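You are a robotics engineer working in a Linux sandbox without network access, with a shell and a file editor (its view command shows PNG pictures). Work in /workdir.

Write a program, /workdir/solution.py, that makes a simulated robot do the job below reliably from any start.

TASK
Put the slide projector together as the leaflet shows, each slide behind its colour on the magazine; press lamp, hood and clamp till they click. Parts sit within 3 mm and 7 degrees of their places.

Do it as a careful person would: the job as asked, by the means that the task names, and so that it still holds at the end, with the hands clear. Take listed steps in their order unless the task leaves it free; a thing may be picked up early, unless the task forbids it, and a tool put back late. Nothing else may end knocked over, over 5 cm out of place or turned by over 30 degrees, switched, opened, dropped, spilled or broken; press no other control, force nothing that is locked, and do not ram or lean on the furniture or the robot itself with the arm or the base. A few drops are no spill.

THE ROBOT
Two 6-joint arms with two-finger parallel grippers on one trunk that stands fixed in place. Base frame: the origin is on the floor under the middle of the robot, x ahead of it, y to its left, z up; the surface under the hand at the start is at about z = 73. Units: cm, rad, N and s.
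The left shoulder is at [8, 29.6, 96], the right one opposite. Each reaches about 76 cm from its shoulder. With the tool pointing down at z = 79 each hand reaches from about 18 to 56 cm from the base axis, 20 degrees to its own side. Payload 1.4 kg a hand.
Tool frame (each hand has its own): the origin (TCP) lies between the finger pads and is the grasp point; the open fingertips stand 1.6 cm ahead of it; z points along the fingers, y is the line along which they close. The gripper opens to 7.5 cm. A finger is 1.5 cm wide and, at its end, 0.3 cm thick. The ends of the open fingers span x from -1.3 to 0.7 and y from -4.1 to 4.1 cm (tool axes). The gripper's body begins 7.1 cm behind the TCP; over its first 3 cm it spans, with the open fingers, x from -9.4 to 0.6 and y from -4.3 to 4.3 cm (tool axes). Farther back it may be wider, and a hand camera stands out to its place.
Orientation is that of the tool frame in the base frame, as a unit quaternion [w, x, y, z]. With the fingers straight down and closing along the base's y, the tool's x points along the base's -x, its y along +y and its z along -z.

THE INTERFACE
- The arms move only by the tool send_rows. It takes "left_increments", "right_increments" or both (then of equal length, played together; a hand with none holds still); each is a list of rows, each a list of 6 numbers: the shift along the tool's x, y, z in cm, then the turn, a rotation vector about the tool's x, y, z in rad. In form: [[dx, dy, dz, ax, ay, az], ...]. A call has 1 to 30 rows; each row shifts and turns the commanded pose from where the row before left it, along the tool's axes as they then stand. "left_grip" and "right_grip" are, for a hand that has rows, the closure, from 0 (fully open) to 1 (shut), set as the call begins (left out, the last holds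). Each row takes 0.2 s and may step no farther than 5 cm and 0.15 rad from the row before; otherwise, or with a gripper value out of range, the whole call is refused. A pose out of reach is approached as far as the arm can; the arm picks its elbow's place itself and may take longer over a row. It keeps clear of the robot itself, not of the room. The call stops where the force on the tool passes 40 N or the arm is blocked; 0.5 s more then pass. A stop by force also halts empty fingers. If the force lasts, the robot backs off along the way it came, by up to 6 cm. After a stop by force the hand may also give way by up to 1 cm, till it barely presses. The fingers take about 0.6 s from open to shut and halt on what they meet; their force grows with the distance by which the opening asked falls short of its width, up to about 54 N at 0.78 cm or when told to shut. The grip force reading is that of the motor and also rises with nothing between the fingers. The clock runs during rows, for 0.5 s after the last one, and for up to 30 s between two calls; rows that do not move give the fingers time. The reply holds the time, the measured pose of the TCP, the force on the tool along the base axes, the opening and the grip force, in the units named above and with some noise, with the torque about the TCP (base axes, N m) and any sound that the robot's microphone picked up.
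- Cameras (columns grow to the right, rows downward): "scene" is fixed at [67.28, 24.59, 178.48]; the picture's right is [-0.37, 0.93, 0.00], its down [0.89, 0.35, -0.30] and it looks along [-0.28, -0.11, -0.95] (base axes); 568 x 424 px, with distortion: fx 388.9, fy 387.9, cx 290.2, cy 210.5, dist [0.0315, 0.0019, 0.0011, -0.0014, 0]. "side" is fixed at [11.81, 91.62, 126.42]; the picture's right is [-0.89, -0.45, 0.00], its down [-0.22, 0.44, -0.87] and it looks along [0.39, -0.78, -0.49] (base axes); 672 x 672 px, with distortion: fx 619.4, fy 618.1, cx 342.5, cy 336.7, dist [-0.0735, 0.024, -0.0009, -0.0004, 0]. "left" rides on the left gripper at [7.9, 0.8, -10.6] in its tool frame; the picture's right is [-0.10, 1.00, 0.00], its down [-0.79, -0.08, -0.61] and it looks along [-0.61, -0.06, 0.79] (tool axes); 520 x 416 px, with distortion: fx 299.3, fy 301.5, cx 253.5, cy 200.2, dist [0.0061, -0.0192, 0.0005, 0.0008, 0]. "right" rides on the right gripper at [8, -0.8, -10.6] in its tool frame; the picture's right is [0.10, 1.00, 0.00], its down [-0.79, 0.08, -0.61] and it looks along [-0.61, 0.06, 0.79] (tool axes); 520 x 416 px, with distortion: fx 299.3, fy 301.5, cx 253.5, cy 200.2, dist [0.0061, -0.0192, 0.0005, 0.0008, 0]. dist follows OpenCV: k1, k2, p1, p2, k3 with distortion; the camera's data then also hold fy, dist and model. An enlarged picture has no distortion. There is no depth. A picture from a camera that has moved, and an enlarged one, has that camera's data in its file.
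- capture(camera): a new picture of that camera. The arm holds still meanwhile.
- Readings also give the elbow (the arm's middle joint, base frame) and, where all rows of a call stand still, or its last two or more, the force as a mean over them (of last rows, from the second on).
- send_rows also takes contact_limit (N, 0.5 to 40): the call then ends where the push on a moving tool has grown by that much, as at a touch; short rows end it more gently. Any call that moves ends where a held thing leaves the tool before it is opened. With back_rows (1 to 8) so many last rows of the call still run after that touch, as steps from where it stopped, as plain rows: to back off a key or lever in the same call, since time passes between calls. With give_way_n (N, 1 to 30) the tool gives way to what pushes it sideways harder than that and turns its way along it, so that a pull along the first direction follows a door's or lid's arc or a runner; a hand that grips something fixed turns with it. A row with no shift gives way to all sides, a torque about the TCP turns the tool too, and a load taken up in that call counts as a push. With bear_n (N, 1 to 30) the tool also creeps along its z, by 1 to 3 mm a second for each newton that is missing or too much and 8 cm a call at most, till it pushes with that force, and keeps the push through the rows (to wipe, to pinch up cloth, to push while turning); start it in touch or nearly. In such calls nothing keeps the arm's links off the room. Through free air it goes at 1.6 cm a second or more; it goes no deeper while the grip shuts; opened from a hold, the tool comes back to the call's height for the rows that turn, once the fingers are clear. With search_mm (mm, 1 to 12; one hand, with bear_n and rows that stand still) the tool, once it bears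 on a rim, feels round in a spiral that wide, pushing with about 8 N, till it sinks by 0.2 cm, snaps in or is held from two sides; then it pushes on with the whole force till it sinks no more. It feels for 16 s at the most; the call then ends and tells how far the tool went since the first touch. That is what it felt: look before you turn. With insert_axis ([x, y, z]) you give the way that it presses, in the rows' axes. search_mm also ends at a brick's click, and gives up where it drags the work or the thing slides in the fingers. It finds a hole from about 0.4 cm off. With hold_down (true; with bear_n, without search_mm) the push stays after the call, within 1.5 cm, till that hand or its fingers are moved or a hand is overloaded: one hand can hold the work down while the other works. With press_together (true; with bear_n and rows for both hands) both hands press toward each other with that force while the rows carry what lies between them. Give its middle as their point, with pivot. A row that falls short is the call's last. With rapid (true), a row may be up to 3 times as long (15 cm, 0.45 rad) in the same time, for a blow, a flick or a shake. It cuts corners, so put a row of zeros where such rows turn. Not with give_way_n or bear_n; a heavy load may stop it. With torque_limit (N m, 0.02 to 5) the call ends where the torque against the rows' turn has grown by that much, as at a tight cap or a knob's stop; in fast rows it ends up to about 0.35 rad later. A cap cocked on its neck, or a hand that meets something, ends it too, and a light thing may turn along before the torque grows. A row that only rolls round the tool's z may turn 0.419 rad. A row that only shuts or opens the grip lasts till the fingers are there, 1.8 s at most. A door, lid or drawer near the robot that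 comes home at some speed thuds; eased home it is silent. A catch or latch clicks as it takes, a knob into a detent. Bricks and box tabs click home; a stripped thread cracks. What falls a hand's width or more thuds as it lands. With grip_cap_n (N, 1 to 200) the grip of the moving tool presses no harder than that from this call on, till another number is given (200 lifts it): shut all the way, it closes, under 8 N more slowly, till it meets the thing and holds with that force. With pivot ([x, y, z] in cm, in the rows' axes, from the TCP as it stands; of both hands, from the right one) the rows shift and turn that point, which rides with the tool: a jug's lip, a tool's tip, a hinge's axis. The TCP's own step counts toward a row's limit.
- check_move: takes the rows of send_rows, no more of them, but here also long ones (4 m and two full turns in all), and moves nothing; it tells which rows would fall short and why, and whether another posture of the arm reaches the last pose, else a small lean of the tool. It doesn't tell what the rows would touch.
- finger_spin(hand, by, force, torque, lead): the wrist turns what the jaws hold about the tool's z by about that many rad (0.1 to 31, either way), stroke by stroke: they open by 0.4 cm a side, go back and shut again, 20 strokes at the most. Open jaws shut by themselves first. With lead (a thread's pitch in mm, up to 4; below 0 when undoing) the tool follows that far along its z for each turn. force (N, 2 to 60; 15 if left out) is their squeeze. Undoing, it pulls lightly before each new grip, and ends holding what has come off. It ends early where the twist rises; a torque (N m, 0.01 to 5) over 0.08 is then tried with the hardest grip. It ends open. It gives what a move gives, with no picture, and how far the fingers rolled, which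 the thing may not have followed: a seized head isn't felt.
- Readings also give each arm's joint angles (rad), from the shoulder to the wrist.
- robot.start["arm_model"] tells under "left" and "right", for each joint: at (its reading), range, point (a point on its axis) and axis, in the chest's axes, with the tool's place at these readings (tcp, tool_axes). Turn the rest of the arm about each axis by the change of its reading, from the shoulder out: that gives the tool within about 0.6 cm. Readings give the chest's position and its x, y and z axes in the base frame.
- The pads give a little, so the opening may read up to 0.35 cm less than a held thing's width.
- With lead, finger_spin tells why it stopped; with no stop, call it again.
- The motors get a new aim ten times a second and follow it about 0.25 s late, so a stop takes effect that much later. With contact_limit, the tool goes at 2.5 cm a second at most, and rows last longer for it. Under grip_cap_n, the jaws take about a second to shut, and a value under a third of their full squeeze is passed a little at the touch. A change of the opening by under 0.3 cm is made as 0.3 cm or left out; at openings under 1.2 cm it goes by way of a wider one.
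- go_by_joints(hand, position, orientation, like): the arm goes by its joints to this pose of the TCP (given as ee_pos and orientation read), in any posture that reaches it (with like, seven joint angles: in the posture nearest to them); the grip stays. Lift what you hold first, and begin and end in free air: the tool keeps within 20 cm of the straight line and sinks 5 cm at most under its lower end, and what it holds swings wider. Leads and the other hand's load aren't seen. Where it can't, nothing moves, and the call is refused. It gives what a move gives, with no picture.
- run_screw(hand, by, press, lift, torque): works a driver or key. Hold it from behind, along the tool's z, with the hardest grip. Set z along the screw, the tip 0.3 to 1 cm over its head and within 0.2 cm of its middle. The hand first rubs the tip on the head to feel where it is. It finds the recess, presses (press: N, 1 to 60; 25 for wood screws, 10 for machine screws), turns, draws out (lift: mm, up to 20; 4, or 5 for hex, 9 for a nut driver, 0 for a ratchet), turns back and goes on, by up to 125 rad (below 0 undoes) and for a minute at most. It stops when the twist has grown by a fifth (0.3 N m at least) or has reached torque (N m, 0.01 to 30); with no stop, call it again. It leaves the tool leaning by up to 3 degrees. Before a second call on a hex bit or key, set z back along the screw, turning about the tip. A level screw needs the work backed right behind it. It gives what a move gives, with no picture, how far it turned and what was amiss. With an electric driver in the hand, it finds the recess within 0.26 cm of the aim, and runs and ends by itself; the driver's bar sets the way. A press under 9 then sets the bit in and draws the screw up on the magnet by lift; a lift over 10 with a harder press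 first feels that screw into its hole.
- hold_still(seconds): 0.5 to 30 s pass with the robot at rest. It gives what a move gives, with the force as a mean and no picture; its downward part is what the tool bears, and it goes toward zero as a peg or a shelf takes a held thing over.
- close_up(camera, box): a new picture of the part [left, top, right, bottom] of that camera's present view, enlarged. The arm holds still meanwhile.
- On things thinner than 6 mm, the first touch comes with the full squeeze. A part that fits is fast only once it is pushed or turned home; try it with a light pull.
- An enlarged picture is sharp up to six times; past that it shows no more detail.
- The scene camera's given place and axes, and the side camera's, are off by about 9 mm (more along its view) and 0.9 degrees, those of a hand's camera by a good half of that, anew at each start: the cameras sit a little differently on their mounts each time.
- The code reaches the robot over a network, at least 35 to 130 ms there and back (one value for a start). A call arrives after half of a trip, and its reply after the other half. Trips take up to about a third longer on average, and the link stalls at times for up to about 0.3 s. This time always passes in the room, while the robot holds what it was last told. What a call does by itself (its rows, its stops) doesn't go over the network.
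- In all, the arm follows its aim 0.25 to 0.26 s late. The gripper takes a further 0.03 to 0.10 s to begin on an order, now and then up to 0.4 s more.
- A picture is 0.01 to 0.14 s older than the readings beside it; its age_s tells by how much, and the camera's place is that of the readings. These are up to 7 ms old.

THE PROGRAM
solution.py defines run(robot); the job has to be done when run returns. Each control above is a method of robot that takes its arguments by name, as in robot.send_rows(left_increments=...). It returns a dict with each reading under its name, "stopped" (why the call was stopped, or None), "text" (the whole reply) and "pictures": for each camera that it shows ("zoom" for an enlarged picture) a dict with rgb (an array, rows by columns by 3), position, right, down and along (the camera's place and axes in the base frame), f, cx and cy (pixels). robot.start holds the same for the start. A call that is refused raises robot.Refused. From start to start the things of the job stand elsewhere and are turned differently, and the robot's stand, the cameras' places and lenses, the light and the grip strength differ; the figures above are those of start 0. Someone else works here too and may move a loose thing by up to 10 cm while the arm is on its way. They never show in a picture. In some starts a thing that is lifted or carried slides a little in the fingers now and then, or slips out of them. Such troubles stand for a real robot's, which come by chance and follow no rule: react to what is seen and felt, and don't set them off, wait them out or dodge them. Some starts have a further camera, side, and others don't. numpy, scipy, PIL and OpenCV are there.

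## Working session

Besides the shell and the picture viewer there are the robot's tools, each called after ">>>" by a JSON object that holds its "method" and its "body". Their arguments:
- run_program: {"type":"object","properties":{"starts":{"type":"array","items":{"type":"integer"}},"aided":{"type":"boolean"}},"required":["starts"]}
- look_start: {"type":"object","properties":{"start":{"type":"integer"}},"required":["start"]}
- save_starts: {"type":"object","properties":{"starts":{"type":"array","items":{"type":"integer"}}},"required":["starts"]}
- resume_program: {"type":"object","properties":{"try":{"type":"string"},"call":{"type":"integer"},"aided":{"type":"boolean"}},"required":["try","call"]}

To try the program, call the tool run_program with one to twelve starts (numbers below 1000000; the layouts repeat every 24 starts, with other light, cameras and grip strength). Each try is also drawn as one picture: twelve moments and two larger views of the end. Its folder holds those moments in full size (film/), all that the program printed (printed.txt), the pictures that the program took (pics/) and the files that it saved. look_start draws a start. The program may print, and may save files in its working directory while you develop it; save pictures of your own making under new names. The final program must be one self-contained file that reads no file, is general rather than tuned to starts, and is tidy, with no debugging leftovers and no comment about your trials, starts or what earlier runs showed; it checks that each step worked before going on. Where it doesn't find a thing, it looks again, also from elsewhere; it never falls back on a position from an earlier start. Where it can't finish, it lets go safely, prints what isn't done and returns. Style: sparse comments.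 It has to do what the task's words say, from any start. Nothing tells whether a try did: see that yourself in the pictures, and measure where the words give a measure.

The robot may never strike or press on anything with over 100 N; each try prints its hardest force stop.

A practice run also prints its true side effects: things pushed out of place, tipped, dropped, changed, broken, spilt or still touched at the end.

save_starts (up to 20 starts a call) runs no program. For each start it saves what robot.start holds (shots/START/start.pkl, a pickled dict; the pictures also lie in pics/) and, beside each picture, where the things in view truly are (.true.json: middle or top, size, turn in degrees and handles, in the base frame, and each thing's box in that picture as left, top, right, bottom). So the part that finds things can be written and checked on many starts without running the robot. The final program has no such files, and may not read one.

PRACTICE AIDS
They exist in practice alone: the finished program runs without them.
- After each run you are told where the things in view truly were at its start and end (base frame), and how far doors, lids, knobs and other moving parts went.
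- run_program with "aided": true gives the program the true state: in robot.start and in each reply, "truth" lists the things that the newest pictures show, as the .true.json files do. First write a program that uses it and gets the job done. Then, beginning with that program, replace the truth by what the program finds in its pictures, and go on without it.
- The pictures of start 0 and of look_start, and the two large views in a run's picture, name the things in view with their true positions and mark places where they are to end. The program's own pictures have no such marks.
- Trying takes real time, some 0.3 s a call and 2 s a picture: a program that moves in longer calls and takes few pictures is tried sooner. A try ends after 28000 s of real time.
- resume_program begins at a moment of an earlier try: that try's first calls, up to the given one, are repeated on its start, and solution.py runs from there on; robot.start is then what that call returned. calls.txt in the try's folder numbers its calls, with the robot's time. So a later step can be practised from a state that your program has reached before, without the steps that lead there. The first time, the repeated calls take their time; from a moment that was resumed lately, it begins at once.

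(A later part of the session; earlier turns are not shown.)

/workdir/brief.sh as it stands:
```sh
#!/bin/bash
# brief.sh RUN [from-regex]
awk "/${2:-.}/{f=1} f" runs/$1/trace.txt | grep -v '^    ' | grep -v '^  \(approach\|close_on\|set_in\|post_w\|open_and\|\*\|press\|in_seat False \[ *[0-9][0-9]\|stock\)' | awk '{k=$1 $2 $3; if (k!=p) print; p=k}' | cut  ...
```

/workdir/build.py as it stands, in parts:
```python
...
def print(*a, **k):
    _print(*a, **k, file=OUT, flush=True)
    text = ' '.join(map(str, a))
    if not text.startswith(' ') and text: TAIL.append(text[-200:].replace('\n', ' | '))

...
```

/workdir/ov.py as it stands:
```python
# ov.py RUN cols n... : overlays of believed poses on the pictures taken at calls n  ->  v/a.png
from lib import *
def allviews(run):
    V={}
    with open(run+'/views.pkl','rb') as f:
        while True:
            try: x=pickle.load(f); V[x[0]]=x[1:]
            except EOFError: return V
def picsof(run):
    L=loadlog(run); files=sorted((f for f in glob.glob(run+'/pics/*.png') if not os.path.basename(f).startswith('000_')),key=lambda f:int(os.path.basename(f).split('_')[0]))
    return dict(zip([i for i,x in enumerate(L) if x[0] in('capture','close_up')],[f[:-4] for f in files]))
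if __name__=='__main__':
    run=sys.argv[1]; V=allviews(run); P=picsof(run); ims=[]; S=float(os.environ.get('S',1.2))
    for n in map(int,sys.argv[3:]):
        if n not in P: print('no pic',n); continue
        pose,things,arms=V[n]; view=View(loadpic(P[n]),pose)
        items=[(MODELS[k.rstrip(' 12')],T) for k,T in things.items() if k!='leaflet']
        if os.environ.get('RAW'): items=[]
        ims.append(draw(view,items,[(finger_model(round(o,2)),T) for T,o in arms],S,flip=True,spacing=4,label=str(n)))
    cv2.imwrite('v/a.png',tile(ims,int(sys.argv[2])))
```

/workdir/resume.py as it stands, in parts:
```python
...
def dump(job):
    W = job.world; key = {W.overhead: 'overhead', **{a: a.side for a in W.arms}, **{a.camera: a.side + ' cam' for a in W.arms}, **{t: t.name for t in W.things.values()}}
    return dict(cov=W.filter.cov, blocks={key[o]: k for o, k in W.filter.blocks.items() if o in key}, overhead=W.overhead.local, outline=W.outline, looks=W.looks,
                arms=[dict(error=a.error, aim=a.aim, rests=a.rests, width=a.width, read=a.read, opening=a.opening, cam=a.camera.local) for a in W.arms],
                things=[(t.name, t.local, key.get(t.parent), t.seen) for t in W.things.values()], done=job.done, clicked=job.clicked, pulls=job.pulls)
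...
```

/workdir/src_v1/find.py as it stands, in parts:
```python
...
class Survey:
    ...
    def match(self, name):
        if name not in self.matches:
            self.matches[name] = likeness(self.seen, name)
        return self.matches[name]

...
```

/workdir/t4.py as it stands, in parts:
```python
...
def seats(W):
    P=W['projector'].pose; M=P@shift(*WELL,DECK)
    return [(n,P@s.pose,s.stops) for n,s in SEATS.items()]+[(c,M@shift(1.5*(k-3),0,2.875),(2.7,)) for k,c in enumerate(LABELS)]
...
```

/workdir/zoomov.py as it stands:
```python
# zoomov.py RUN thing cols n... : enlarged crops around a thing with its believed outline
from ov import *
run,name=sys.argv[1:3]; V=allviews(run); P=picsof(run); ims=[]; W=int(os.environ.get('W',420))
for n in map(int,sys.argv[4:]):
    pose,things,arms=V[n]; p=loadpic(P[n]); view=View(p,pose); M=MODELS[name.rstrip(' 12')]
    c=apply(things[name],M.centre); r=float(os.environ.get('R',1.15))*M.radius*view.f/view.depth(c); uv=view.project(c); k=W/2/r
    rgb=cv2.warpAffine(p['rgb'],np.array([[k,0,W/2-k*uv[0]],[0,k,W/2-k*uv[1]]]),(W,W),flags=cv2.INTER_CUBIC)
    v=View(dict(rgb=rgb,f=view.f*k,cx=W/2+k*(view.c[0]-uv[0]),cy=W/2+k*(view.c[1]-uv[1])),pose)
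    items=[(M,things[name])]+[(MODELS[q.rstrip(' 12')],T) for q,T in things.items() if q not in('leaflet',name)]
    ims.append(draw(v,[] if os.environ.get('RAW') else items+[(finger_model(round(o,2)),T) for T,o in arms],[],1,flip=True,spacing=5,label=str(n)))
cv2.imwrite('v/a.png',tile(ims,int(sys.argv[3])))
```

>>> {"method": "run_program", "body": {"starts": [253,256,258,261,262,277,280,282,285,286]}}

```text
start 253: the program ran to its end; ended at 1793 s after 823 calls; force stops 0; side effects: none; picture: runs/060_start253/film.png
truly, at the start (base frame, cm): slide projector middle [54.8, 0.6, 77.8], turned 24.0 degrees; lamp mirror middle [44.0, 37.5, 76.3], turned -90.0 degrees; condenser middle [46.3, 40.4, 76.3], turned -93.0 degrees; heat filter middle [44.0, 22.5, 76.3], turned -90.0 degrees; condenser middle [49.5, 31.8, 76.3], turned -103.0 degrees; projection lens middle [64.5, -10.1, 75.2], turned -7.0 degrees; slide magazine middle [54.0, -28.3, 75.1], turned -90.0 degrees; green slide middle [44.0, -28.0, 76.3], turned -90.0 degrees; red slide middle [44.0, -19.0, 76.3], turned -90.0 degrees; white slide middle [44.0, -37.0, 76.3], turned -90.0 degrees; blue slide middle [44.0, -31.0, 76.3], turned -90.0 degrees; yellow slide middle [44.0, -25.0, 76.3], turned -90.0 degrees; purple slide middle [44.0, -34.0, 76.3], turned -90.0 degrees; orange slide middle [44.0, -22.0, 76.3], turned -90.0 degrees; projector lamp middle [58.5, 14.4, 74.1], turned -31.0 degrees; lamp hood middle [65.7, 23.1, 78.1], turned 2.0 degrees
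truly, at the end (base frame, cm): slide projector middle [48.4, -3.0, 77.8], turned 22.0 degrees; lamp mirror middle [36.7, -3.3, 79.3], turned 22.0 degrees; condenser middle [46.4, 0.5, 79.3], turned -158.0 degrees; heat filter middle [44.3, -0.3, 79.3], turned -158.0 degrees; condenser middle [42.3, -1.1, 79.3], turned -158.0 degrees; projection lens middle [55.3, 4.2, 79.3], turned 22.0 degrees; slide magazine middle [51.8, -6.7, 77.3], turned 22.0 degrees; green slide middle [46.9, -8.7, 78.9], turned 22.0 degrees; red slide middle [48.3, -8.1, 78.9], turned 22.0 degrees; white slide middle [49.7, -7.5, 78.9], turned 22.0 degrees; blue slide middle [51.1, -7.0, 78.9], turned 22.0 degrees; yellow slide middle [52.5, -6.5, 78.9], turned 22.0 degrees; purple slide middle [53.9, -5.9, 78.9], turned 22.0 degrees; orange slide middle [55.2, -5.4, 78.9], turned -158.0 degrees; lamp hood middle [41.6, -1.4, 80.3], turned 22.0 degrees; lens clamp middle [54.7, 3.9, 80.2], turned -158.0 degrees
the clamp slipped out of the fingers
found clamp[38.9 11.2 74.4] missing []
the white slipped out of the fingers
found white[ 52.3 -36.9  76.3] missing []
the right arm was stopped: stopped in row 3 (right hand): the held thing left the tool; the commanded pose is now the measured one
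found orange[ 43.9 -21.9  76.3] missing []
The projector is put together.
cpu 206 calls 823

start 256: the program ran to its end; ended at 2205 s after 973 calls; force stops 0; side effects: none; picture: runs/060_start256/film.png
truly, at the start (base frame, cm): slide projector middle [49.9, -0.3, 77.8], turned -92.0 degrees; lamp mirror middle [39.0, 37.5, 76.3], turned -90.0 degrees; condenser middle [50.3, 35.6, 76.3], turned 5.0 degrees; heat filter middle [39.0, 22.5, 76.3], turned -90.0 degrees; condenser middle [44.1, 44.6, 73.7], turned -161.0 degrees; projection lens middle [59.4, -25.1, 76.3], turned -93.0 degrees; slide magazine middle [49.2, -28.8, 75.1], turned -93.0 degrees; green slide middle [39.3, -27.9, 76.3], turned -93.0 degrees; red slide middle [39.8, -18.9, 76.3], turned -93.0 degrees; white slide middle [38.7, -36.9, 76.3], turned -93.0 degrees; blue slide middle [39.1, -30.9, 76.3], turned -93.0 degrees; yellow slide middle [39.4, -24.9, 76.3], turned -93.0 degrees; purple slide middle [38.9, -33.9, 76.3], turned -93.0 degrees; orange slide middle [39.6, -21.9, 76.3], turned -93.0 degrees; projector lamp middle [57.9, 15.3, 74.1], turned 127.0 degrees; lamp hood middle [65.5, 31.5, 78.0], turned -98.0 degrees
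truly, at the end (base frame, cm): slide projector middle [42.3, -2.2, 77.8], turned -86.0 degrees; lamp mirror middle [45.5, 9.1, 79.3], turned -86.0 degrees; condenser middle [46.0, 3.1, 79.3], turned -86.0 degrees; heat filter middle [46.1, 0.8, 79.3], turned -86.0 degrees; condenser middle [47.0, -3.5, 79.1], turned -86.0 degrees; projection lens middle [46.9, -10.9, 79.3], turned -86.0 degrees; slide magazine middle [37.6, -4.3, 77.3], turned -86.0 degrees; green slide middle [37.2, 0.9, 78.9], turned -86.0 degrees; red slide middle [37.3, -0.5, 78.9], turned -86.0 degrees; white slide middle [37.4, -2.1, 78.9], turned -86.0 degrees; blue slide middle [37.6, -3.5, 78.9], turned -86.0 degrees; yellow slide middle [37.7, -5.0, 78.9], turned -85.0 degrees; purple slide middle [37.7, -6.5, 78.9], turned -85.0 degrees; orange slide middle [37.8, -8.1, 78.9], turned -86.0 degrees; projector lamp middle [45.7, 6.1, 79.0], turned 104.0 degrees; lamp hood middle [45.9, 3.9, 80.3], turned -86.0 degrees
the fingers did not close on the hood
found hood[66.6 33.  77.7] missing []
the left arm was stopped: stopped in row 1 (left hand): the held thing left the tool; the commanded pose is now the measured one
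found missing []
the hood does not go in
the left arm was held up
the left arm was held up
found missing []
found missing []
The projector is put together.
cpu 186 calls 973

start 258: the program ran to its end; ended at 1637 s after 788 calls; force stops 0; side effects: none; picture: runs/060_start258/film.png
truly, at the start (base frame, cm): slide projector middle [54.3, 16.0, 77.8], turned -92.0 degrees; lamp mirror middle [45.3, 51.1, 76.3], turned -87.0 degrees; condenser middle [59.8, 40.7, 76.3], turned 156.0 degrees; heat filter middle [46.0, 36.1, 76.3], turned -87.0 degrees; condenser middle [55.2, 58.7, 73.7], turned -128.0 degrees; projection lens middle [67.2, -3.8, 76.0], turned 114.0 degrees; slide magazine middle [52.6, -11.9, 75.1], turned -96.0 degrees; green slide middle [42.7, -10.6, 76.3], turned -96.0 degrees; red slide middle [43.6, -1.7, 76.3], turned -96.0 degrees; white slide middle [41.8, -19.6, 76.3], turned -96.0 degrees; blue slide middle [42.4, -13.6, 76.3], turned -96.0 degrees; yellow slide middle [43.0, -7.6, 76.3], turned -96.0 degrees; purple slide middle [42.1, -16.6, 76.3], turned -96.0 degrees; orange slide middle [43.3, -4.6, 76.3], turned -96.0 degrees; projector lamp middle [52.1, 35.1, 74.9], turned -16.0 degrees; lamp hood middle [70.4, 46.1, 78.1], turned 103.0 degrees
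truly, at the end (base frame, cm): slide projector middle [44.9, 14.9, 77.8], turned -90.0 degrees; lamp mirror middle [49.0, 25.9, 79.3], turned -90.0 degrees; condenser middle [48.9, 19.9, 79.3], turned 90.0 degrees; heat filter middle [48.9, 17.7, 79.3], turned -91.0 degrees; condenser middle [48.9, 15.5, 79.3], turned 89.0 degrees; projection lens middle [48.9, 5.9, 79.3], turned -90.0 degrees; slide magazine middle [40.1, 13.1, 77.3], turned -91.0 degrees; green slide middle [40.2, 18.4, 78.9], turned -91.0 degrees; red slide middle [40.2, 16.9, 78.9], turned -91.0 degrees; white slide middle [40.1, 15.5, 78.9], turned -91.0 degrees; blue slide middle [40.1, 13.9, 78.9], turned -91.0 degrees; yellow slide middle [40.1, 12.4, 78.9], turned -91.0 degrees; purple slide middle [40.1, 11.0, 78.9], turned -91.0 degrees; orange slide middle [40.1, 9.4, 78.9], turned -91.0 degrees; projector lamp middle [48.9, 23.0, 79.0], turned -150.0 degrees; lamp hood middle [48.9, 20.7, 80.3], turned -90.0 degrees
the fingers did not close on the hood
found missing []
the fingers did not close on the hood
found hood[72.5 44.  77.7] missing []
shove hood F=5.5 [72.4 44.  78. ] to [64.  44.3 78. ] by -15
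found hood[71.7 44.  77.8] missing []
the fingers did not close on the lens
found lens[72.3 -0.5 75.2] missing []
The projector is put together.
cpu 178 calls 788

start 261: the program ran to its end; ended at 1202 s after 618 calls; force stops 0; side effects: none; picture: runs/060_start261/film.png
truly, at the start (base frame, cm): slide projector middle [51.2, 1.1, 77.8], turned -97.0 degrees; lamp mirror middle [39.9, 38.4, 76.3], turned -94.0 degrees; condenser middle [46.2, 37.9, 76.3], turned -6.0 degrees; heat filter middle [38.8, 23.4, 76.3], turned -94.0 degrees; condenser middle [46.6, 27.6, 76.3], turned 137.0 degrees; projection lens middle [58.0, -23.7, 76.3], turned -90.0 degrees; slide magazine middle [48.1, -27.9, 75.1], turned -90.0 degrees; green slide middle [38.1, -27.7, 76.3], turned -90.0 degrees; red slide middle [38.1, -18.7, 76.3], turned -90.0 degrees; white slide middle [38.1, -36.7, 76.3], turned -90.0 degrees; blue slide middle [38.1, -30.7, 76.3], turned -90.0 degrees; yellow slide middle [38.1, -24.7, 76.3], turned -90.0 degrees; purple slide middle [38.1, -33.7, 76.3], turned -90.0 degrees; orange slide middle [38.1, -21.7, 76.3], turned -90.0 degrees; projector lamp middle [54.3, 23.9, 74.9], turned 124.0 degrees; lamp hood middle [62.0, 28.5, 78.1], turned -103.0 degrees
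truly, at the end (base frame, cm): slide projector middle [44.2, 0.8, 77.8], turned -92.0 degrees; lamp mirror middle [48.7, 11.6, 79.3], turned -92.0 degrees; condenser middle [48.2, 1.2, 79.3], turned -92.0 degrees; heat filter middle [48.3, 3.4, 79.3], turned -93.0 degrees; condenser middle [48.4, 5.6, 79.3], turned 87.0 degrees; projection lens middle [47.7, -8.3, 79.3], turned -92.0 degrees; slide magazine middle [39.3, -0.8, 77.3], turned -93.0 degrees; green slide middle [39.6, 4.5, 78.9], turned -92.0 degrees; red slide middle [39.5, 3.1, 78.9], turned -93.0 degrees; white slide middle [39.4, 1.5, 78.9], turned -92.0 degrees; blue slide middle [39.4, 0.1, 78.9], turned -92.0 degrees; yellow slide middle [39.3, -1.4, 78.9], turned -93.0 degrees; purple slide middle [39.2, -3.0, 78.9], turned -92.0 degrees; orange slide middle [39.2, -4.5, 78.9], turned -93.0 degrees; projector lamp middle [48.5, 8.7, 79.0], turned -153.0 degrees; lamp hood middle [48.4, 6.4, 80.3], turned -93.0 degrees
shove hood F=0.0 [62.7 27.3 78.1] to [59.7 18.1 78.1] by -6
found hood[60.7 17.8 77.7] missing []
the lens is not where it was
.1  76.3] purple[ 37.  -34.1  76.3] white[ 36.9 -37.1  76.3] lens[ 57.2 -24.7  76.3] magazine[ 47.1 -28.5  75.3] condenser 1[48.3  4.9 79.3] condenser 2[48.   0.6 79.3] hood[48.4  5.7 80.4] missing []
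The projector is put together.
cpu 113 calls 618

start 262: the program ran to its end; ended at 1568 s after 771 calls; force stops 0; side effects: none; picture: runs/060_start262/film.png
truly, at the start (base frame, cm): slide projector middle [62.5, 2.4, 77.8], turned -97.0 degrees; lamp mirror middle [49.0, 37.5, 76.3], turned -90.0 degrees; condenser middle [48.6, 43.6, 73.7], turned 6.0 degrees; heat filter middle [49.0, 22.5, 76.3], turned -90.0 degrees; condenser middle [61.1, 43.8, 73.8], turned 90.0 degrees; projection lens middle [77.8, -7.6, 75.2], turned 159.0 degrees; slide magazine middle [59.0, -28.3, 75.1], turned -90.0 degrees; green slide middle [49.0, -28.0, 76.3], turned -90.0 degrees; red slide middle [49.0, -19.0, 76.3], turned -90.0 degrees; white slide middle [49.0, -37.0, 76.3], turned -90.0 degrees; blue slide middle [49.0, -31.0, 76.3], turned -90.0 degrees; yellow slide middle [49.0, -25.0, 76.3], turned -90.0 degrees; purple slide middle [49.0, -34.0, 76.3], turned -90.0 degrees; orange slide middle [49.0, -22.0, 76.3], turned -90.0 degrees; projector lamp middle [51.6, 25.5, 74.9], turned 91.0 degrees; lamp hood middle [74.2, 30.6, 78.1], turned 42.0 degrees
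truly, at the end (base frame, cm): slide projector middle [46.8, 2.6, 77.8], turned -89.0 degrees; lamp mirror middle [50.5, 13.6, 79.3], turned -89.0 degrees; condenser middle [50.8, 3.3, 79.3], turned -88.0 degrees; heat filter middle [50.7, 5.4, 79.3], turned -89.0 degrees; condenser middle [50.7, 7.6, 79.3], turned 91.0 degrees; projection lens middle [51.0, -6.3, 79.3], turned -89.0 degrees; slide magazine middle [42.0, 0.7, 77.3], turned -89.0 degrees; green slide middle [41.9, 6.0, 78.9], turned -89.0 degrees; red slide middle [42.0, 4.5, 78.9], turned -89.0 degrees; white slide middle [42.0, 3.0, 78.9], turned -89.0 degrees; blue slide middle [42.0, 1.5, 78.9], turned -89.0 degrees; yellow slide middle [42.0, -0.1, 78.9], turned -89.0 degrees; purple slide middle [42.0, -1.5, 78.9], turned -89.0 degrees; orange slide middle [42.0, -3.0, 78.9], turned -89.0 degrees; projector lamp middle [50.6, 10.8, 79.0], turned -150.0 degrees; lamp hood middle [50.6, 8.5, 80.3], turned -89.0 degrees
shove lens F=3.5 [77.3 -6.9 75.2] to [ 72.8 -14.7  75.2] by 0
found lens[77.2 -6.7 75.1] missing []
shove lens F=3.5 [77.4 -6.6 74.9] to [ 72.9 -14.4  74.9] by 0
found lens[77.3 -6.5 75.1] missing []
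shove lens F=3.5 [77.3 -6.6 75.1] to [ 76.  -14.4  75.1] by 0
found lens[ 76.7 -12.7  75.1] missing []
The projector is put together.
cpu 157 calls 771

start 277: the program ran to its end; ended at 1341 s after 641 calls; force stops 0; side effects: none; picture: runs/060_start277/film.png
truly, at the start (base frame, cm): slide projector middle [54.8, 0.6, 77.8], turned 24.0 degrees; lamp mirror middle [44.0, 37.5, 76.3], turned -90.0 degrees; condenser middle [46.3, 40.4, 76.3], turned -93.0 degrees; heat filter middle [44.0, 22.5, 76.3], turned -90.0 degrees; condenser middle [49.5, 31.8, 76.3], turned -103.0 degrees; projection lens middle [64.5, -10.1, 75.2], turned -7.0 degrees; slide magazine middle [54.0, -28.3, 75.1], turned -90.0 degrees; green slide middle [44.0, -28.0, 76.3], turned -90.0 degrees; red slide middle [44.0, -19.0, 76.3], turned -90.0 degrees; white slide middle [44.0, -37.0, 76.3], turned -90.0 degrees; blue slide middle [44.0, -31.0, 76.3], turned -90.0 degrees; yellow slide middle [44.0, -25.0, 76.3], turned -90.0 degrees; purple slide middle [44.0, -34.0, 76.3], turned -90.0 degrees; orange slide middle [44.0, -22.0, 76.3], turned -90.0 degrees; projector lamp middle [58.5, 14.4, 74.1], turned -31.0 degrees; lamp hood middle [65.7, 23.1, 78.1], turned 2.0 degrees
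truly, at the end (base frame, cm): slide projector middle [49.0, -2.5, 77.8], turned 23.0 degrees; lamp mirror middle [37.3, -3.1, 79.3], turned 23.0 degrees; condenser middle [42.9, -0.8, 79.3], turned -157.0 degrees; heat filter middle [44.9, 0.1, 79.3], turned -157.0 degrees; condenser middle [47.0, 1.0, 79.3], turned -157.0 degrees; projection lens middle [55.7, 4.6, 79.3], turned 23.0 degrees; slide magazine middle [52.6, -6.2, 77.3], turned 23.0 degrees; green slide middle [47.8, -8.2, 78.9], turned 23.0 degrees; red slide middle [49.1, -7.6, 78.9], turned 23.0 degrees; white slide middle [50.5, -7.0, 78.9], turned 23.0 degrees; blue slide middle [51.8, -6.4, 78.9], turned 23.0 degrees; yellow slide middle [53.3, -5.8, 78.9], turned 23.0 degrees; purple slide middle [54.6, -5.3, 78.9], turned 23.0 degrees; orange slide middle [56.0, -4.7, 78.9], turned 23.0 degrees; lamp hood middle [42.1, -1.0, 80.3], turned 23.0 degrees; lens clamp middle [55.2, 4.5, 80.2], turned 23.0 degrees
The projector is put together.
cpu 124 calls 641

start 280: the program ran to its end; ended at 1276 s after 637 calls; force stops 0; side effects: none; picture: runs/060_start280/film.png
truly, at the start (base frame, cm): slide projector middle [49.9, -0.3, 77.8], turned -92.0 degrees; lamp mirror middle [39.0, 37.5, 76.3], turned -90.0 degrees; condenser middle [50.3, 35.6, 76.3], turned 5.0 degrees; heat filter middle [39.0, 22.5, 76.3], turned -90.0 degrees; condenser middle [44.1, 44.6, 73.7], turned -161.0 degrees; projection lens middle [59.4, -25.1, 76.3], turned -93.0 degrees; slide magazine middle [49.2, -28.8, 75.1], turned -93.0 degrees; green slide middle [39.3, -27.9, 76.3], turned -93.0 degrees; red slide middle [39.8, -18.9, 76.3], turned -93.0 degrees; white slide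 middle [38.7, -36.9, 76.3], turned -93.0 degrees; blue slide middle [39.1, -30.9, 76.3], turned -93.0 degrees; yellow slide middle [39.4, -24.9, 76.3], turned -93.0 degrees; purple slide middle [38.9, -33.9, 76.3], turned -93.0 degrees; orange slide middle [39.6, -21.9, 76.3], turned -93.0 degrees; projector lamp middle [57.9, 15.3, 74.1], turned 127.0 degrees; lamp hood middle [65.5, 31.5, 78.0], turned -98.0 degrees
truly, at the end (base frame, cm): slide projector middle [42.3, -2.3, 77.8], turned -86.0 degrees; lamp mirror middle [45.5, 9.0, 79.3], turned -86.0 degrees; condenser middle [45.9, 3.0, 79.3], turned -86.0 degrees; heat filter middle [46.1, 0.8, 79.3], turned -86.0 degrees; condenser middle [46.3, -1.4, 79.3], turned -86.0 degrees; projection lens middle [47.0, -11.0, 79.3], turned -86.0 degrees; slide magazine middle [37.7, -4.4, 77.3], turned -86.0 degrees; green slide middle [37.4, 0.9, 78.9], turned -86.0 degrees; red slide middle [37.4, -0.7, 78.9], turned -86.0 degrees; white slide middle [37.6, -2.2, 78.9], turned -86.0 degrees; blue slide middle [37.7, -3.6, 78.9], turned -86.0 degrees; yellow slide middle [37.8, -5.1, 78.9], turned -86.0 degrees; purple slide middle [37.9, -6.7, 78.9], turned -86.0 degrees; orange slide middle [38.0, -8.1, 78.9], turned -86.0 degrees; lamp hood middle [45.9, 3.8, 80.3], turned -86.0 degrees; lens clamp middle [46.9, -10.4, 80.2], turned -87.0 degrees
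the fingers did not close on the hood
found hood[67.  31.7 77.8] missing []
the fingers did not close on the hood
found missing []
The projector is put together.
cpu 130 calls 637

start 282: the program ran to its end; ended at 1399 s after 683 calls; force stops 0; side effects: none; picture: runs/060_start282/film.png
truly, at the start (base frame, cm): slide projector middle [54.3, 16.0, 77.8], turned -92.0 degrees; lamp mirror middle [45.3, 51.1, 76.3], turned -87.0 degrees; condenser middle [59.8, 40.7, 76.3], turned 156.0 degrees; heat filter middle [46.0, 36.1, 76.3], turned -87.0 degrees; condenser middle [55.2, 58.7, 73.7], turned -128.0 degrees; projection lens middle [67.2, -3.8, 76.0], turned 114.0 degrees; slide magazine middle [52.6, -11.9, 75.1], turned -96.0 degrees; green slide middle [42.7, -10.6, 76.3], turned -96.0 degrees; red slide middle [43.6, -1.7, 76.3], turned -96.0 degrees; white slide middle [41.8, -19.6, 76.3], turned -96.0 degrees; blue slide middle [42.4, -13.6, 76.3], turned -96.0 degrees; yellow slide middle [43.0, -7.6, 76.3], turned -96.0 degrees; purple slide middle [42.1, -16.6, 76.3], turned -96.0 degrees; orange slide middle [43.3, -4.6, 76.3], turned -96.0 degrees; projector lamp middle [52.1, 35.1, 74.9], turned -16.0 degrees; lamp hood middle [70.4, 46.1, 78.1], turned 103.0 degrees
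truly, at the end (base frame, cm): slide projector middle [43.2, 15.1, 77.8], turned -88.0 degrees; lamp mirror middle [46.8, 26.2, 79.3], turned -88.0 degrees; condenser middle [47.1, 20.2, 79.3], turned 92.0 degrees; heat filter middle [47.1, 18.0, 79.3], turned -88.0 degrees; condenser middle [47.2, 15.8, 79.3], turned 92.0 degrees; projection lens middle [47.6, 6.2, 79.3], turned -88.0 degrees; slide magazine middle [38.5, 13.2, 77.3], turned -88.0 degrees; green slide middle [38.3, 18.5, 78.9], turned -88.0 degrees; red slide middle [38.4, 17.0, 78.9], turned -88.0 degrees; white slide middle [38.4, 15.5, 78.9], turned -89.0 degrees; blue slide middle [38.5, 13.9, 78.9], turned -88.0 degrees; yellow slide middle [38.5, 12.5, 78.9], turned -88.0 degrees; purple slide middle [38.6, 11.0, 78.9], turned -88.0 degrees; orange slide middle [38.6, 9.4, 78.9], turned -88.0 degrees; projector lamp middle [46.9, 23.3, 79.0], turned -147.0 degrees; lamp hood middle [47.0, 21.0, 80.3], turned -88.0 degrees
the fingers did not close on the hood
found missing []
the fingers did not close on the lens
found lens[71.8 -0.8 75.2] missing []
the lens has slid in the fingers
The projector is put together.
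cpu 142 calls 683

start 285: the program ran to its end; ended at 1198 s after 627 calls; force stops 0; side effects: none; picture: runs/060_start285/film.png
truly, at the start (base frame, cm): slide projector middle [51.2, 1.1, 77.8], turned -97.0 degrees; lamp mirror middle [39.9, 38.4, 76.3], turned -94.0 degrees; condenser middle [46.2, 37.9, 76.3], turned -6.0 degrees; heat filter middle [38.8, 23.4, 76.3], turned -94.0 degrees; condenser middle [46.6, 27.6, 76.3], turned 137.0 degrees; projection lens middle [58.0, -23.7, 76.3], turned -90.0 degrees; slide magazine middle [48.1, -27.9, 75.1], turned -90.0 degrees; green slide middle [38.1, -27.7, 76.3], turned -90.0 degrees; red slide middle [38.1, -18.7, 76.3], turned -90.0 degrees; white slide middle [38.1, -36.7, 76.3], turned -90.0 degrees; blue slide middle [38.1, -30.7, 76.3], turned -90.0 degrees; yellow slide middle [38.1, -24.7, 76.3], turned -90.0 degrees; purple slide middle [38.1, -33.7, 76.3], turned -90.0 degrees; orange slide middle [38.1, -21.7, 76.3], turned -90.0 degrees; projector lamp middle [54.3, 23.9, 74.9], turned 124.0 degrees; lamp hood middle [62.0, 28.5, 78.1], turned -103.0 degrees
truly, at the end (base frame, cm): slide projector middle [44.5, 0.9, 77.8], turned -93.0 degrees; lamp mirror middle [49.0, 11.7, 79.3], turned -92.0 degrees; condenser middle [48.8, 5.7, 79.3], turned -93.0 degrees; heat filter middle [48.7, 3.5, 79.3], turned -93.0 degrees; condenser middle [48.6, 1.3, 79.3], turned 88.0 degrees; projection lens middle [48.1, -8.3, 79.3], turned -93.0 degrees; slide magazine middle [39.7, -0.6, 77.3], turned -93.0 degrees; green slide middle [40.0, 4.6, 78.9], turned -93.0 degrees; red slide middle [39.9, 3.1, 78.9], turned -93.0 degrees; white slide middle [39.8, 1.7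, 78.9], turned -93.0 degrees; blue slide middle [39.7, 0.1, 78.9], turned -93.0 degrees; yellow slide middle [39.7, -1.3, 78.9], turned -93.0 degrees; purple slide middle [39.7, -2.8, 78.9], turned -93.0 degrees; orange slide middle [39.6, -4.3, 78.9], turned -93.0 degrees; projector lamp middle [48.9, 8.8, 79.0], turned 174.0 degrees; lamp hood middle [48.8, 6.5, 80.3], turned -93.0 degrees
shove hood F=0.0 [62.5 28.1 78.2] to [59.6 18.8 78.2] by -6
found hood[59.9 18.8 77.7] missing []
the lens is not where it was
 -18.5  76.3] orange[ 37.7 -21.5  76.3] yellow[ 37.7 -24.5  76.3] green[ 37.6 -27.5  76.3] blue[ 37.6 -30.5  76.3] purple[ 37.6 -33.5  76.3] white[ 37.5 -36.5  76.3] lens[ 57.7 -23.8  76.3] missing []
The projector is put together.
cpu 116 calls 627

start 286: the program ran to its end; ended at 1597 s after 762 calls; force stops 0; side effects: none; picture: runs/060_start286/film.png
truly, at the start (base frame, cm): slide projector middle [62.5, 2.4, 77.8], turned -97.0 degrees; lamp mirror middle [49.0, 37.5, 76.3], turned -90.0 degrees; condenser middle [48.6, 43.6, 73.7], turned 6.0 degrees; heat filter middle [49.0, 22.5, 76.3], turned -90.0 degrees; condenser middle [61.1, 43.8, 73.8], turned 90.0 degrees; projection lens middle [77.8, -7.6, 75.2], turned 159.0 degrees; slide magazine middle [59.0, -28.3, 75.1], turned -90.0 degrees; green slide middle [49.0, -28.0, 76.3], turned -90.0 degrees; red slide middle [49.0, -19.0, 76.3], turned -90.0 degrees; white slide middle [49.0, -37.0, 76.3], turned -90.0 degrees; blue slide middle [49.0, -31.0, 76.3], turned -90.0 degrees; yellow slide middle [49.0, -25.0, 76.3], turned -90.0 degrees; purple slide middle [49.0, -34.0, 76.3], turned -90.0 degrees; orange slide middle [49.0, -22.0, 76.3], turned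 -90.0 degrees; projector lamp middle [51.6, 25.5, 74.9], turned 91.0 degrees; lamp hood middle [74.2, 30.6, 78.1], turned 42.0 degrees
truly, at the end (base frame, cm): slide projector middle [48.7, 1.8, 77.8], turned -89.0 degrees; lamp mirror middle [52.5, 12.9, 79.3], turned -89.0 degrees; condenser middle [52.7, 2.5, 79.3], turned 90.0 degrees; heat filter middle [52.6, 4.7, 79.3], turned -89.0 degrees; condenser middle [52.6, 6.8, 79.3], turned 91.0 degrees; projection lens middle [52.8, -7.1, 79.3], turned -89.0 degrees; slide magazine middle [43.9, 0.0, 77.3], turned -89.0 degrees; green slide middle [43.9, 5.3, 78.9], turned -89.0 degrees; red slide middle [43.9, 3.8, 78.9], turned -89.0 degrees; white slide middle [43.9, 2.2, 78.9], turned -89.0 degrees; blue slide middle [43.9, 0.7, 78.9], turned -89.0 degrees; yellow slide middle [43.9, -0.7, 78.9], turned -89.0 degrees; purple slide middle [44.0, -2.2, 78.9], turned -90.0 degrees; orange slide middle [43.9, -3.8, 78.9], turned -89.0 degrees; projector lamp middle [52.5, 10.0, 79.0], turned 126.0 degrees; lamp hood middle [52.6, 7.7, 80.3], turned -89.0 degrees
the condenser 2 is not where it was
shove lens F=3.5 [77.5 -7.3 75.2] to [ 73.  -15.1  75.2] by 0
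found lens[77.5 -7.1 75.1] missing []
shove lens F=3.5 [77.7 -7.1 74.9] to [77.3 -9.1 74.9] by 0
found lens[77.4 -8.2 75.1] missing []
shove lens F=3.5 [77.5 -8.3 75.1] to [ 73.5 -15.2  75.1] by 0
found lens[77.7 -8.  75.1] missing []
shove lens F=3.5 [77.8 -8.1 75.2] to [ 77.2 -11.1  75.2] by 0
found lens[ 77.2 -11.   75.1] missing []
The projector is put together.
cpu 164 calls 762
```

```bash
cd /workdir; ./brief.sh 060_start256 '== condenser 2' | sed 's/  */ /g' | awk '/== lens/{exit} 1' | cut -c1-140 | head -90
```

```text
 == condenser 2 (call 171, t=365.1)
 plan_pick L g=3984 w=5.00 cost=2.70 skew=0 tilts 29>60 0.2s
 plan_place L g=0 w=4.92 cost=1.18 skew=0 tilts 0>59 0.2s
 witness ok
 in_seat True [0.26 0.03 4.79] [-0.54 4.25 6.33]
 == filter (call 233, t=527.7)
 plan_pick L g=412 w=0.40 cost=0.16 skew=0 tilts 15>15 0.3s
 plan_place L g=0 w=0.33 cost=0.02 skew=0 tilts 0>15 0.2s
 witness ok
 in_seat True [0.06 0.01 0.26] [-2.76 4.04 6.29]
 == hood (call 260, t=578.9)
 plan_pick L g=631 w=2.90 cost=8.24 skew=48 tilts 62>60 2.3s
the fingers did not close on the hood
found hood[66.6 33. 77.7] missing []
 plan_pick L g=205 w=2.90 cost=7.64 skew=48 tilts 53>52 1.0s
 plan_pick L g=630 w=2.90 cost=9.12 skew=36 tilts 67>67 1.9s
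the left arm was stopped: stopped in row 1 (left hand): the held thing left the tool; the commanded pose is now the measured one
found missing []
 plan_pick L g=203 w=2.90 cost=5.44 skew=24 tilts 66>67 1.1s
 plan_pick L g=560 w=2.90 cost=5.48 skew=24 tilts 66>67 1.1s
 plan_place L g=0 w=2.96 cost=1.19 skew=0 tilts 0>69 0.0s
 witness ok
the hood does not go in
 plan_place L g=0 w=2.96 cost=4.13 skew=0 tilts 0>45 via [56.99 34. 73.8 ] up [0. 0. 1.] 1.9s
 witness ok
 plan_pick L g=21 w=2.90 cost=0.43 skew=0 tilts 8>7 0.0s
 plan_place L g=0 w=2.96 cost=0.21 skew=0 tilts 0>8 0.0s
 witness ok
the left arm was held up
 plan_place L g=0 w=2.96 cost=3.82 skew=0 tilts 0>2 via [50.99 36. 73.8 ] up [0. 0. 1.] 1.3s
the left arm was held up
 plan_place L g=0 w=2.96 cost=3.62 skew=0 tilts 0>2 via [46.99 50. 73. ] up [0. 0. 1.] 1.4s
 witness ok
found missing []
 plan_pick L g=21 w=2.90 cost=0.41 skew=0 tilts 7>7 0.1s
 plan_place L g=0 w=2.96 cost=0.19 skew=0 tilts 0>8 0.0s
 witness ok
 in_seat True [0.09 0.13 0.12] [-5.79 4. 3.13]
 witness ok
 clicked True
 in_seat True [0.1 0. 0.26] [-5.79 3.96 3. ]
```

```bash
cd /workdir && f=runs/060_start256/trace.txt; a=$(grep -n '== condenser 2' $f | cut -d: -f1); b=$(grep -n '== filter' $f | cut -d: -f1); sed -n "$a,${b}p" $f | sed 's/  */ /g; s/ optics tr[^;]*;//; s/ slide tra[^;]*;//; s/ n=[0-9]*//; s/ t=[0-9.]*//' | grep -v 'approach\|close_on\|post_w\|set_in' | tail -62 | cut -c1-130
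```

```text
 #192 l [45.69, 0.51, 83.25] F[0.9, 0.1, -0.1] op=4.92/26.5 
 #193 l [45.82, 0.2, 81.62] F[0.5, -1.2, 0.2] op=4.92/26.2 
 feel left [ 0.21 -0.28 0.33]
 #194 l [45.9, 0.09, 81.26] F[-1.3, -0.8, 0.7] op=4.92/26.1 
 feel left [ 0.3 -0.4 0.98]
 #195 l [45.88, 0.13, 81.09] F[-0.5, -1.9, 4.0] op=4.92/26.1 
 bear [ 0.27 -0.35 -0.2 ] [ 0. -0.9 0.5]
 #196 l [45.77, 0.11, 81.32] F[-0.5, -0.2, 1.6] op=4.92/26.6 
 feel left [ 0.16 -0.39 1.04]
 #197 l [45.73, 0.13, 81.11] F[-0.2, -2.5, 3.6] op=4.92/26.2 
 bear [ 0.12 -0.35 -0.25] [ 0. -0.8 0.1]
 #198 l [45.62, 0.5, 83.14] F[1.5, -0.3, -0.8] op=4.92/26.2 
 @199 l *condenser!! 0.00/0/c0 d=0.00,0.0
 @200 r projector 0.58/758/c0 d=0.00,0.0; *condenser 0.58/219/c3 d=0.37,14.3
 #201 l [46.12, -0.03, 83.17] F[0.9, -0.2, 0.7] op=4.92/26.2 
 #202 l [46.3, -0.23, 83.16] F[-1.0, -0.3, 3.7] op=4.92/26.7 
 feel left [ 0.57 -0.63 1.63]
 #203 l [46.17, 0.23, 83.14] F[0.7, 0.9, 4.9] op=4.92/26.3 
 bear [ 0.44 -0.15 -0.09] [-0.4 -1.6 -0.2]
 #204 l [45.63, 0.43, 83.38] F[-0.2, 1.0, -0.1] op=4.92/25.8 
 @205 l projector!! 0.00/0/c0 d=0.00,0.0; *condenser 0.75/80/c3 d=0.59,26.4
 @206 r projector 0.60/775/c0 d=0.00,0.0; *condenser 0.48/104/c11 d=0.07,8.6
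 #207 r [37.68, -18.62, 97.45] F[-1.2, -0.4, 0.1] op=7.47/0.0 
 witness ok
 @208 l *condenser 0.71/80/c2 d=0.30,8.6
 @209 r projector 0.59/694/c0 d=0.12,0.1; *condenser 0.61/200/c8 d=0.62,24.8
 #210 l [45.6, 0.27, 83.94] F[-0.1, -0.2, -1.0] op=4.92/26.6 
 #211 l [46.15, -0.15, 83.19] F[0.3, 0.1, 1.5] op=4.92/26.5 
 feel left [ 0.52 -0.37 1.11]
 #212 l [46.05, 0.11, 83.12] F[0.0, 1.0, 4.1] op=4.92/26.3 
 bear [ 0.41 -0.1 -0.11] [-0.2 -1.7 0. ]
 #213 l [46.29, -0.3, 83.15] F[-0.3, 0.8, 2.0] op=4.92/26.4 
 feel left [ 0.65 -0.53 1.52]
 #214 l [46.06, 0.12, 83.1] F[-0.5, -0.1, 3.3] op=4.92/25.8 
 bear [ 0.41 -0.1 -0.1 ] [-0.3 -1.7 -0.1]
 #215 l [45.81, 0.21, 84.05] F[0.0, 0.6, -0.2] op=4.92/25.9 
 @216 l *condenser 0.68/112/c6 d=0.59,20.3
 @217 r projector 0.59/683/c0 d=0.02,0.0; *condenser 0.60/219/c6 d=0.48,19.3
 #218 l [45.75, 0.12, 83.98] F[0.4, 0.2, -1.1] op=4.92/26.4 
 #219 l [46.23, -0.19, 83.18] F[-1.0, 0.8, 2.4] op=4.92/25.9 
 feel left [ 0.51 -0.38 1.17]
 #220 l [46.08, 0.07, 83.09] F[0.0, 0.8, 3.4] op=4.92/26.5 
 bear [ 0.35 -0.11 -0.12] [-0.1 -1.7 -0.1]
 #221 l [46.34, -0.29, 83.13] F[-0.1, -1.1, 1.5] op=4.92/26.1 
 feel left [ 0.61 -0.49 1.54]
 #222 l [46.1, -0.3, 82.53] F[1.0, -3.5, -0.2] op=4.92/25.6 
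 bear [ 0.37 -0.5 -0.64] [ 0.1 -2.9 -0.4]
 #223 l [46.19, -0.34, 81.76] F[1.2, -1.8, -1.3] op=4.92/26.0 
 feel left [ 0.46 -0.55 0.72]
 open_and_leave (call 223)
 #224 l [46.25, -0.43, 81.88] F[-1.6, 0.5, 0.1] op=4.92/26.1 
 #225 l [46.21, -0.48, 81.85] F[-0.1, -1.0, -0.7] op=5.62/0.0 
 #226 l [46.29, 0.26, 83.53] F[0.2, 0.1, 1.3] op=5.62/0.0 
 #227 l [46.03, 2.0, 88.84] F[1.2, 0.3, -1.0] op=5.62/0.0 
 @228 r projector 0.55/683/c0 d=0.01,0.0; *condenser!! 0.31/136/c15 d=0.00,0.0
 #229 r [13.88, -59.73, 101.43] F[-1.2, 1.5, -1.8] op=7.47/0.0 
 #230 l [40.59, -0.08, 86.67] F[-1.3, 0.9, -0.4] op=7.51/0.2 
 @231 l projector 0.52/868/c0 d=0.06,0.1; *condenser!! 0.30/181/c5 d=0.00,0.0
 #232 l [45.96, 4.55, 86.78] F[0.2, -0.9, 0.2] op=7.51/0.0 
 @233 l projector 0.58/618/c0 d=0.14,0.2; magazine 0.56/193/c0 d=0.03,0.1; *condenser 0.54/164/c12 d=0.29,4.8
 in_seat True [0.26 0.03 4.79] [-0.54 4.25 6.33]
 == filter (call 233,)
```

```bash
cd /workdir && f=runs/060_start256/trace.txt; grep '@18[0-9]\|@19[0-1]' $f | sed 's/  */ /g; s/ optics tr[^;]*;//; s/ slide tra[^;]*;//' | cut -c1-120; export OMP_NUM_THREADS=1 OPENBLAS_NUM_THREADS=1; W=380 R=1.7 python zoomov.py runs/060_start256 'condenser 2' 4 190 191 200 209 216 217 228 233
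```

```text
 @182 l *condenser 0.52/217/c1 d=0.13,0.8
 @185 l projector 0.62/639/c1 d=0.22,0.3; magazine 0.58/117/c1 d=0.04,0.1; *condenser 0.48/209/c1 d=0.05,0.2
 @186 r projector 0.60/806/c0 d=0.01,0.0; *condenser 0.61/189/c1 d=0.08,1.0
 @189 l projector 0.71/34/c0 d=0.12,0.2; *condenser 0.76/93/c8 d=0.71,26.2
 @190 r projector 0.58/780/c0 d=0.01,0.0; *condenser 0.46/107/c2 d=0.22,11.8Traceback (most recent call last):
  File "/workdir/zoomov.py", line 5, in <module>
    pose,things,arms=V[n]; p=loadpic(P[n]); view=View(p,pose); M=MODELS[name.rstrip(' 12')]
                     ~^^^
KeyError: 191
```

View /workdir/v/a.png

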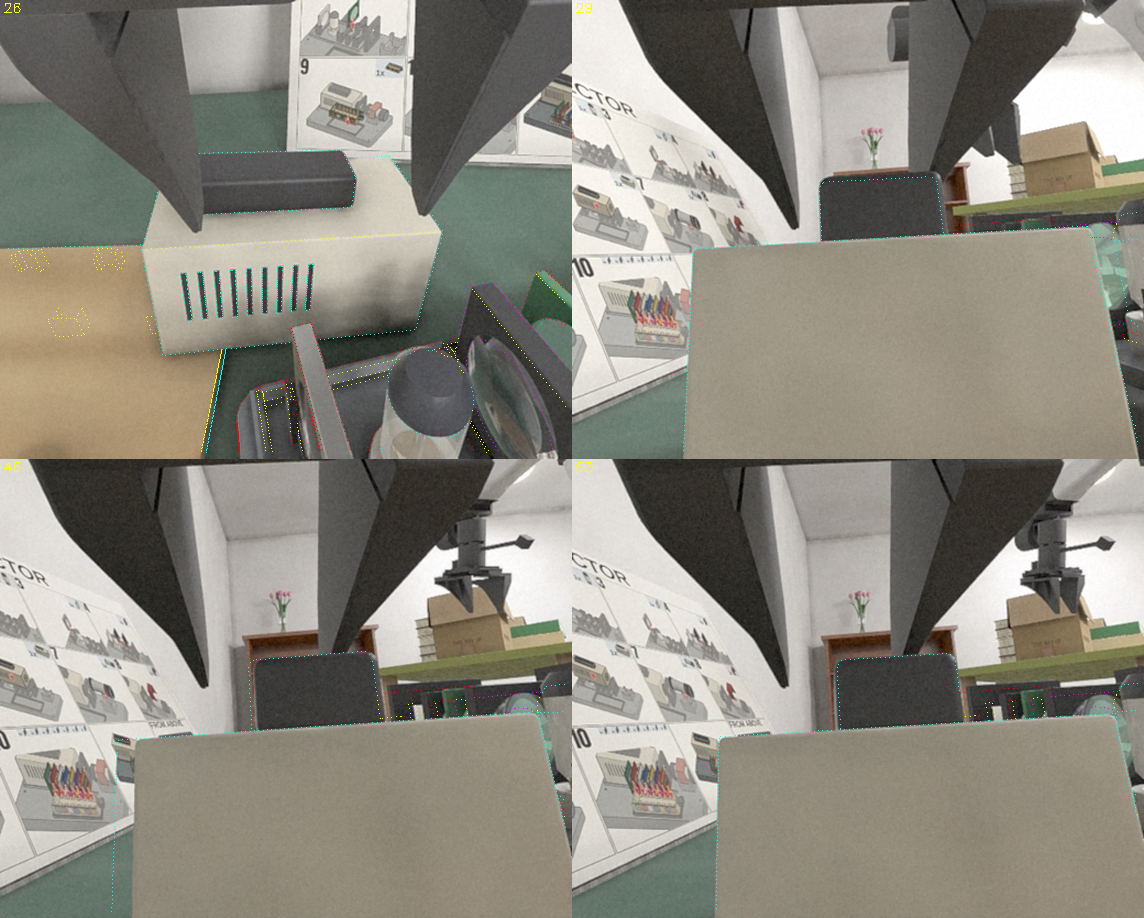

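```bash
cd /workdir && export OMP_NUM_THREADS=1 OPENBLAS_NUM_THREADS=1; W=360 R=1.7 python zoomov.py runs/060_start256 'condenser 2' 4 186 189 190 216 217 228 231 233 && cp v/a.png v/b.png
```

```text
(no output)
```

View /workdir/v/b.png

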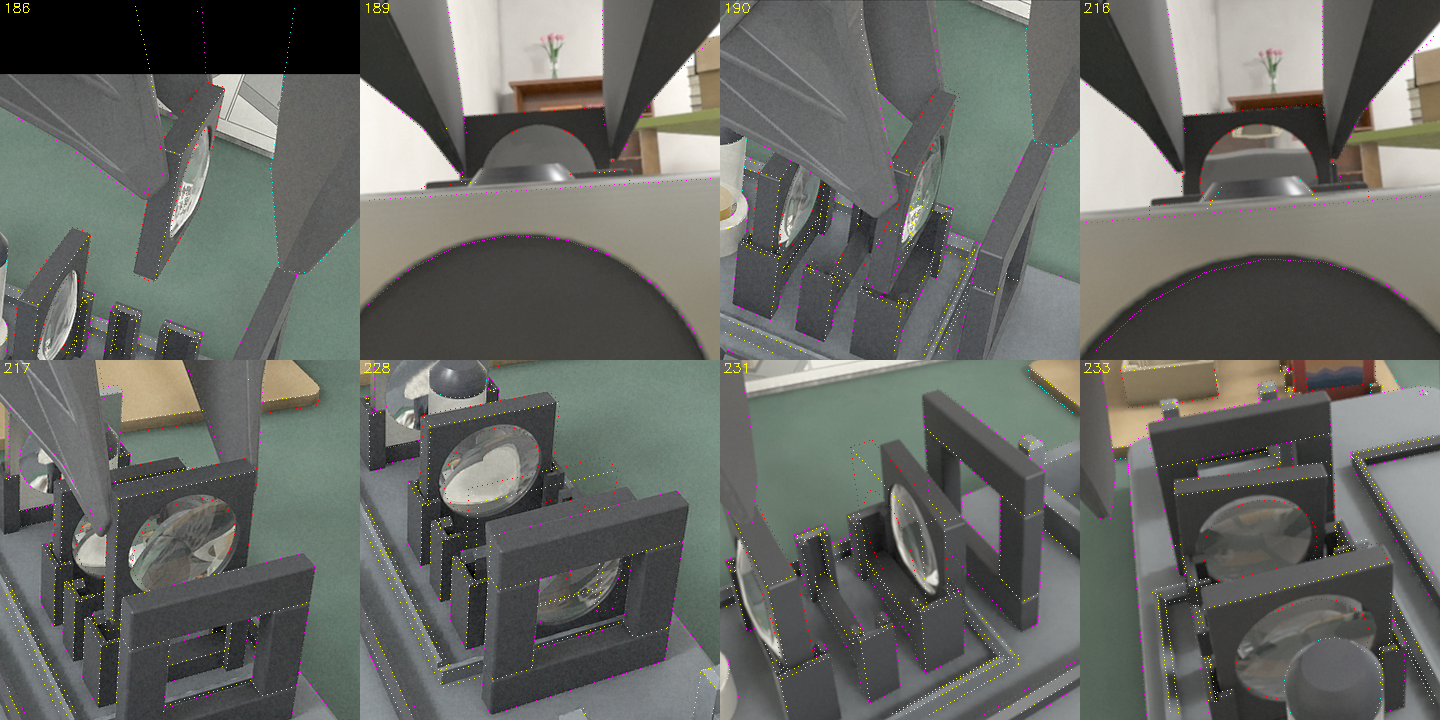

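```bash
cd /workdir; grep -n "def good" -B14 -A16 src/see.py | grep -v '^\d*-$' | tail -26; cat > t83.py <<'E'
# sequences of views inside in_seat in the logged runs
import glob,re,pickle
from collections import Counter
S=[]
for f in sorted(glob.glob('runs/0[456]*/trace.txt')):
    if int(f[5:8]) not in (47,49,50,53,55,57,60): continue
    seq=[]; name=None
    for l in open(f):
        if m:=re.match(r'\s*== (.*) \(call',l): name=m.group(1)
        if m:=re.match(r'\s*@(\d+) (\w+) .*\*([a-z 12]+?)([?!]*) ([\d.]+)/(\d+)/c(\d+)',l): seq.append((int(m[1]),m[2],m[4],float(m[5]),int(m[6]),int(m[7])))
        elif l.strip().startswith('#'): pass
        else:
            if seq and ('in_seat' in l): S.append((f[5:-10],name,l.split()[1],seq))
            if l.strip(): seq=[]
pickle.dump(S,open('v/seats.pkl','wb'))
print(len(S),Counter((r,len(q)) for _,_,r,q in S))
for run,name,r,q in S:
    if any(v[2]=='!!' and v[4]>60 for v in q): print(run[:3],run[9:],name,r,' '.join(f'{v[1][0]}{v[2]}{v[3]}/{v[4]}/c{v[5]}' for v in q))
E
python t83.py | cut -c1-150 | head -60
```

```text
1905 Counter({('True', 2): 1879, ('True', 3): 18, ('False', 6): 8})
060 256 condenser 2 True r!!0.31/136/c15 l!!0.3/181/c5 l0.54/164/c12grep: warning: stray \ before d
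```

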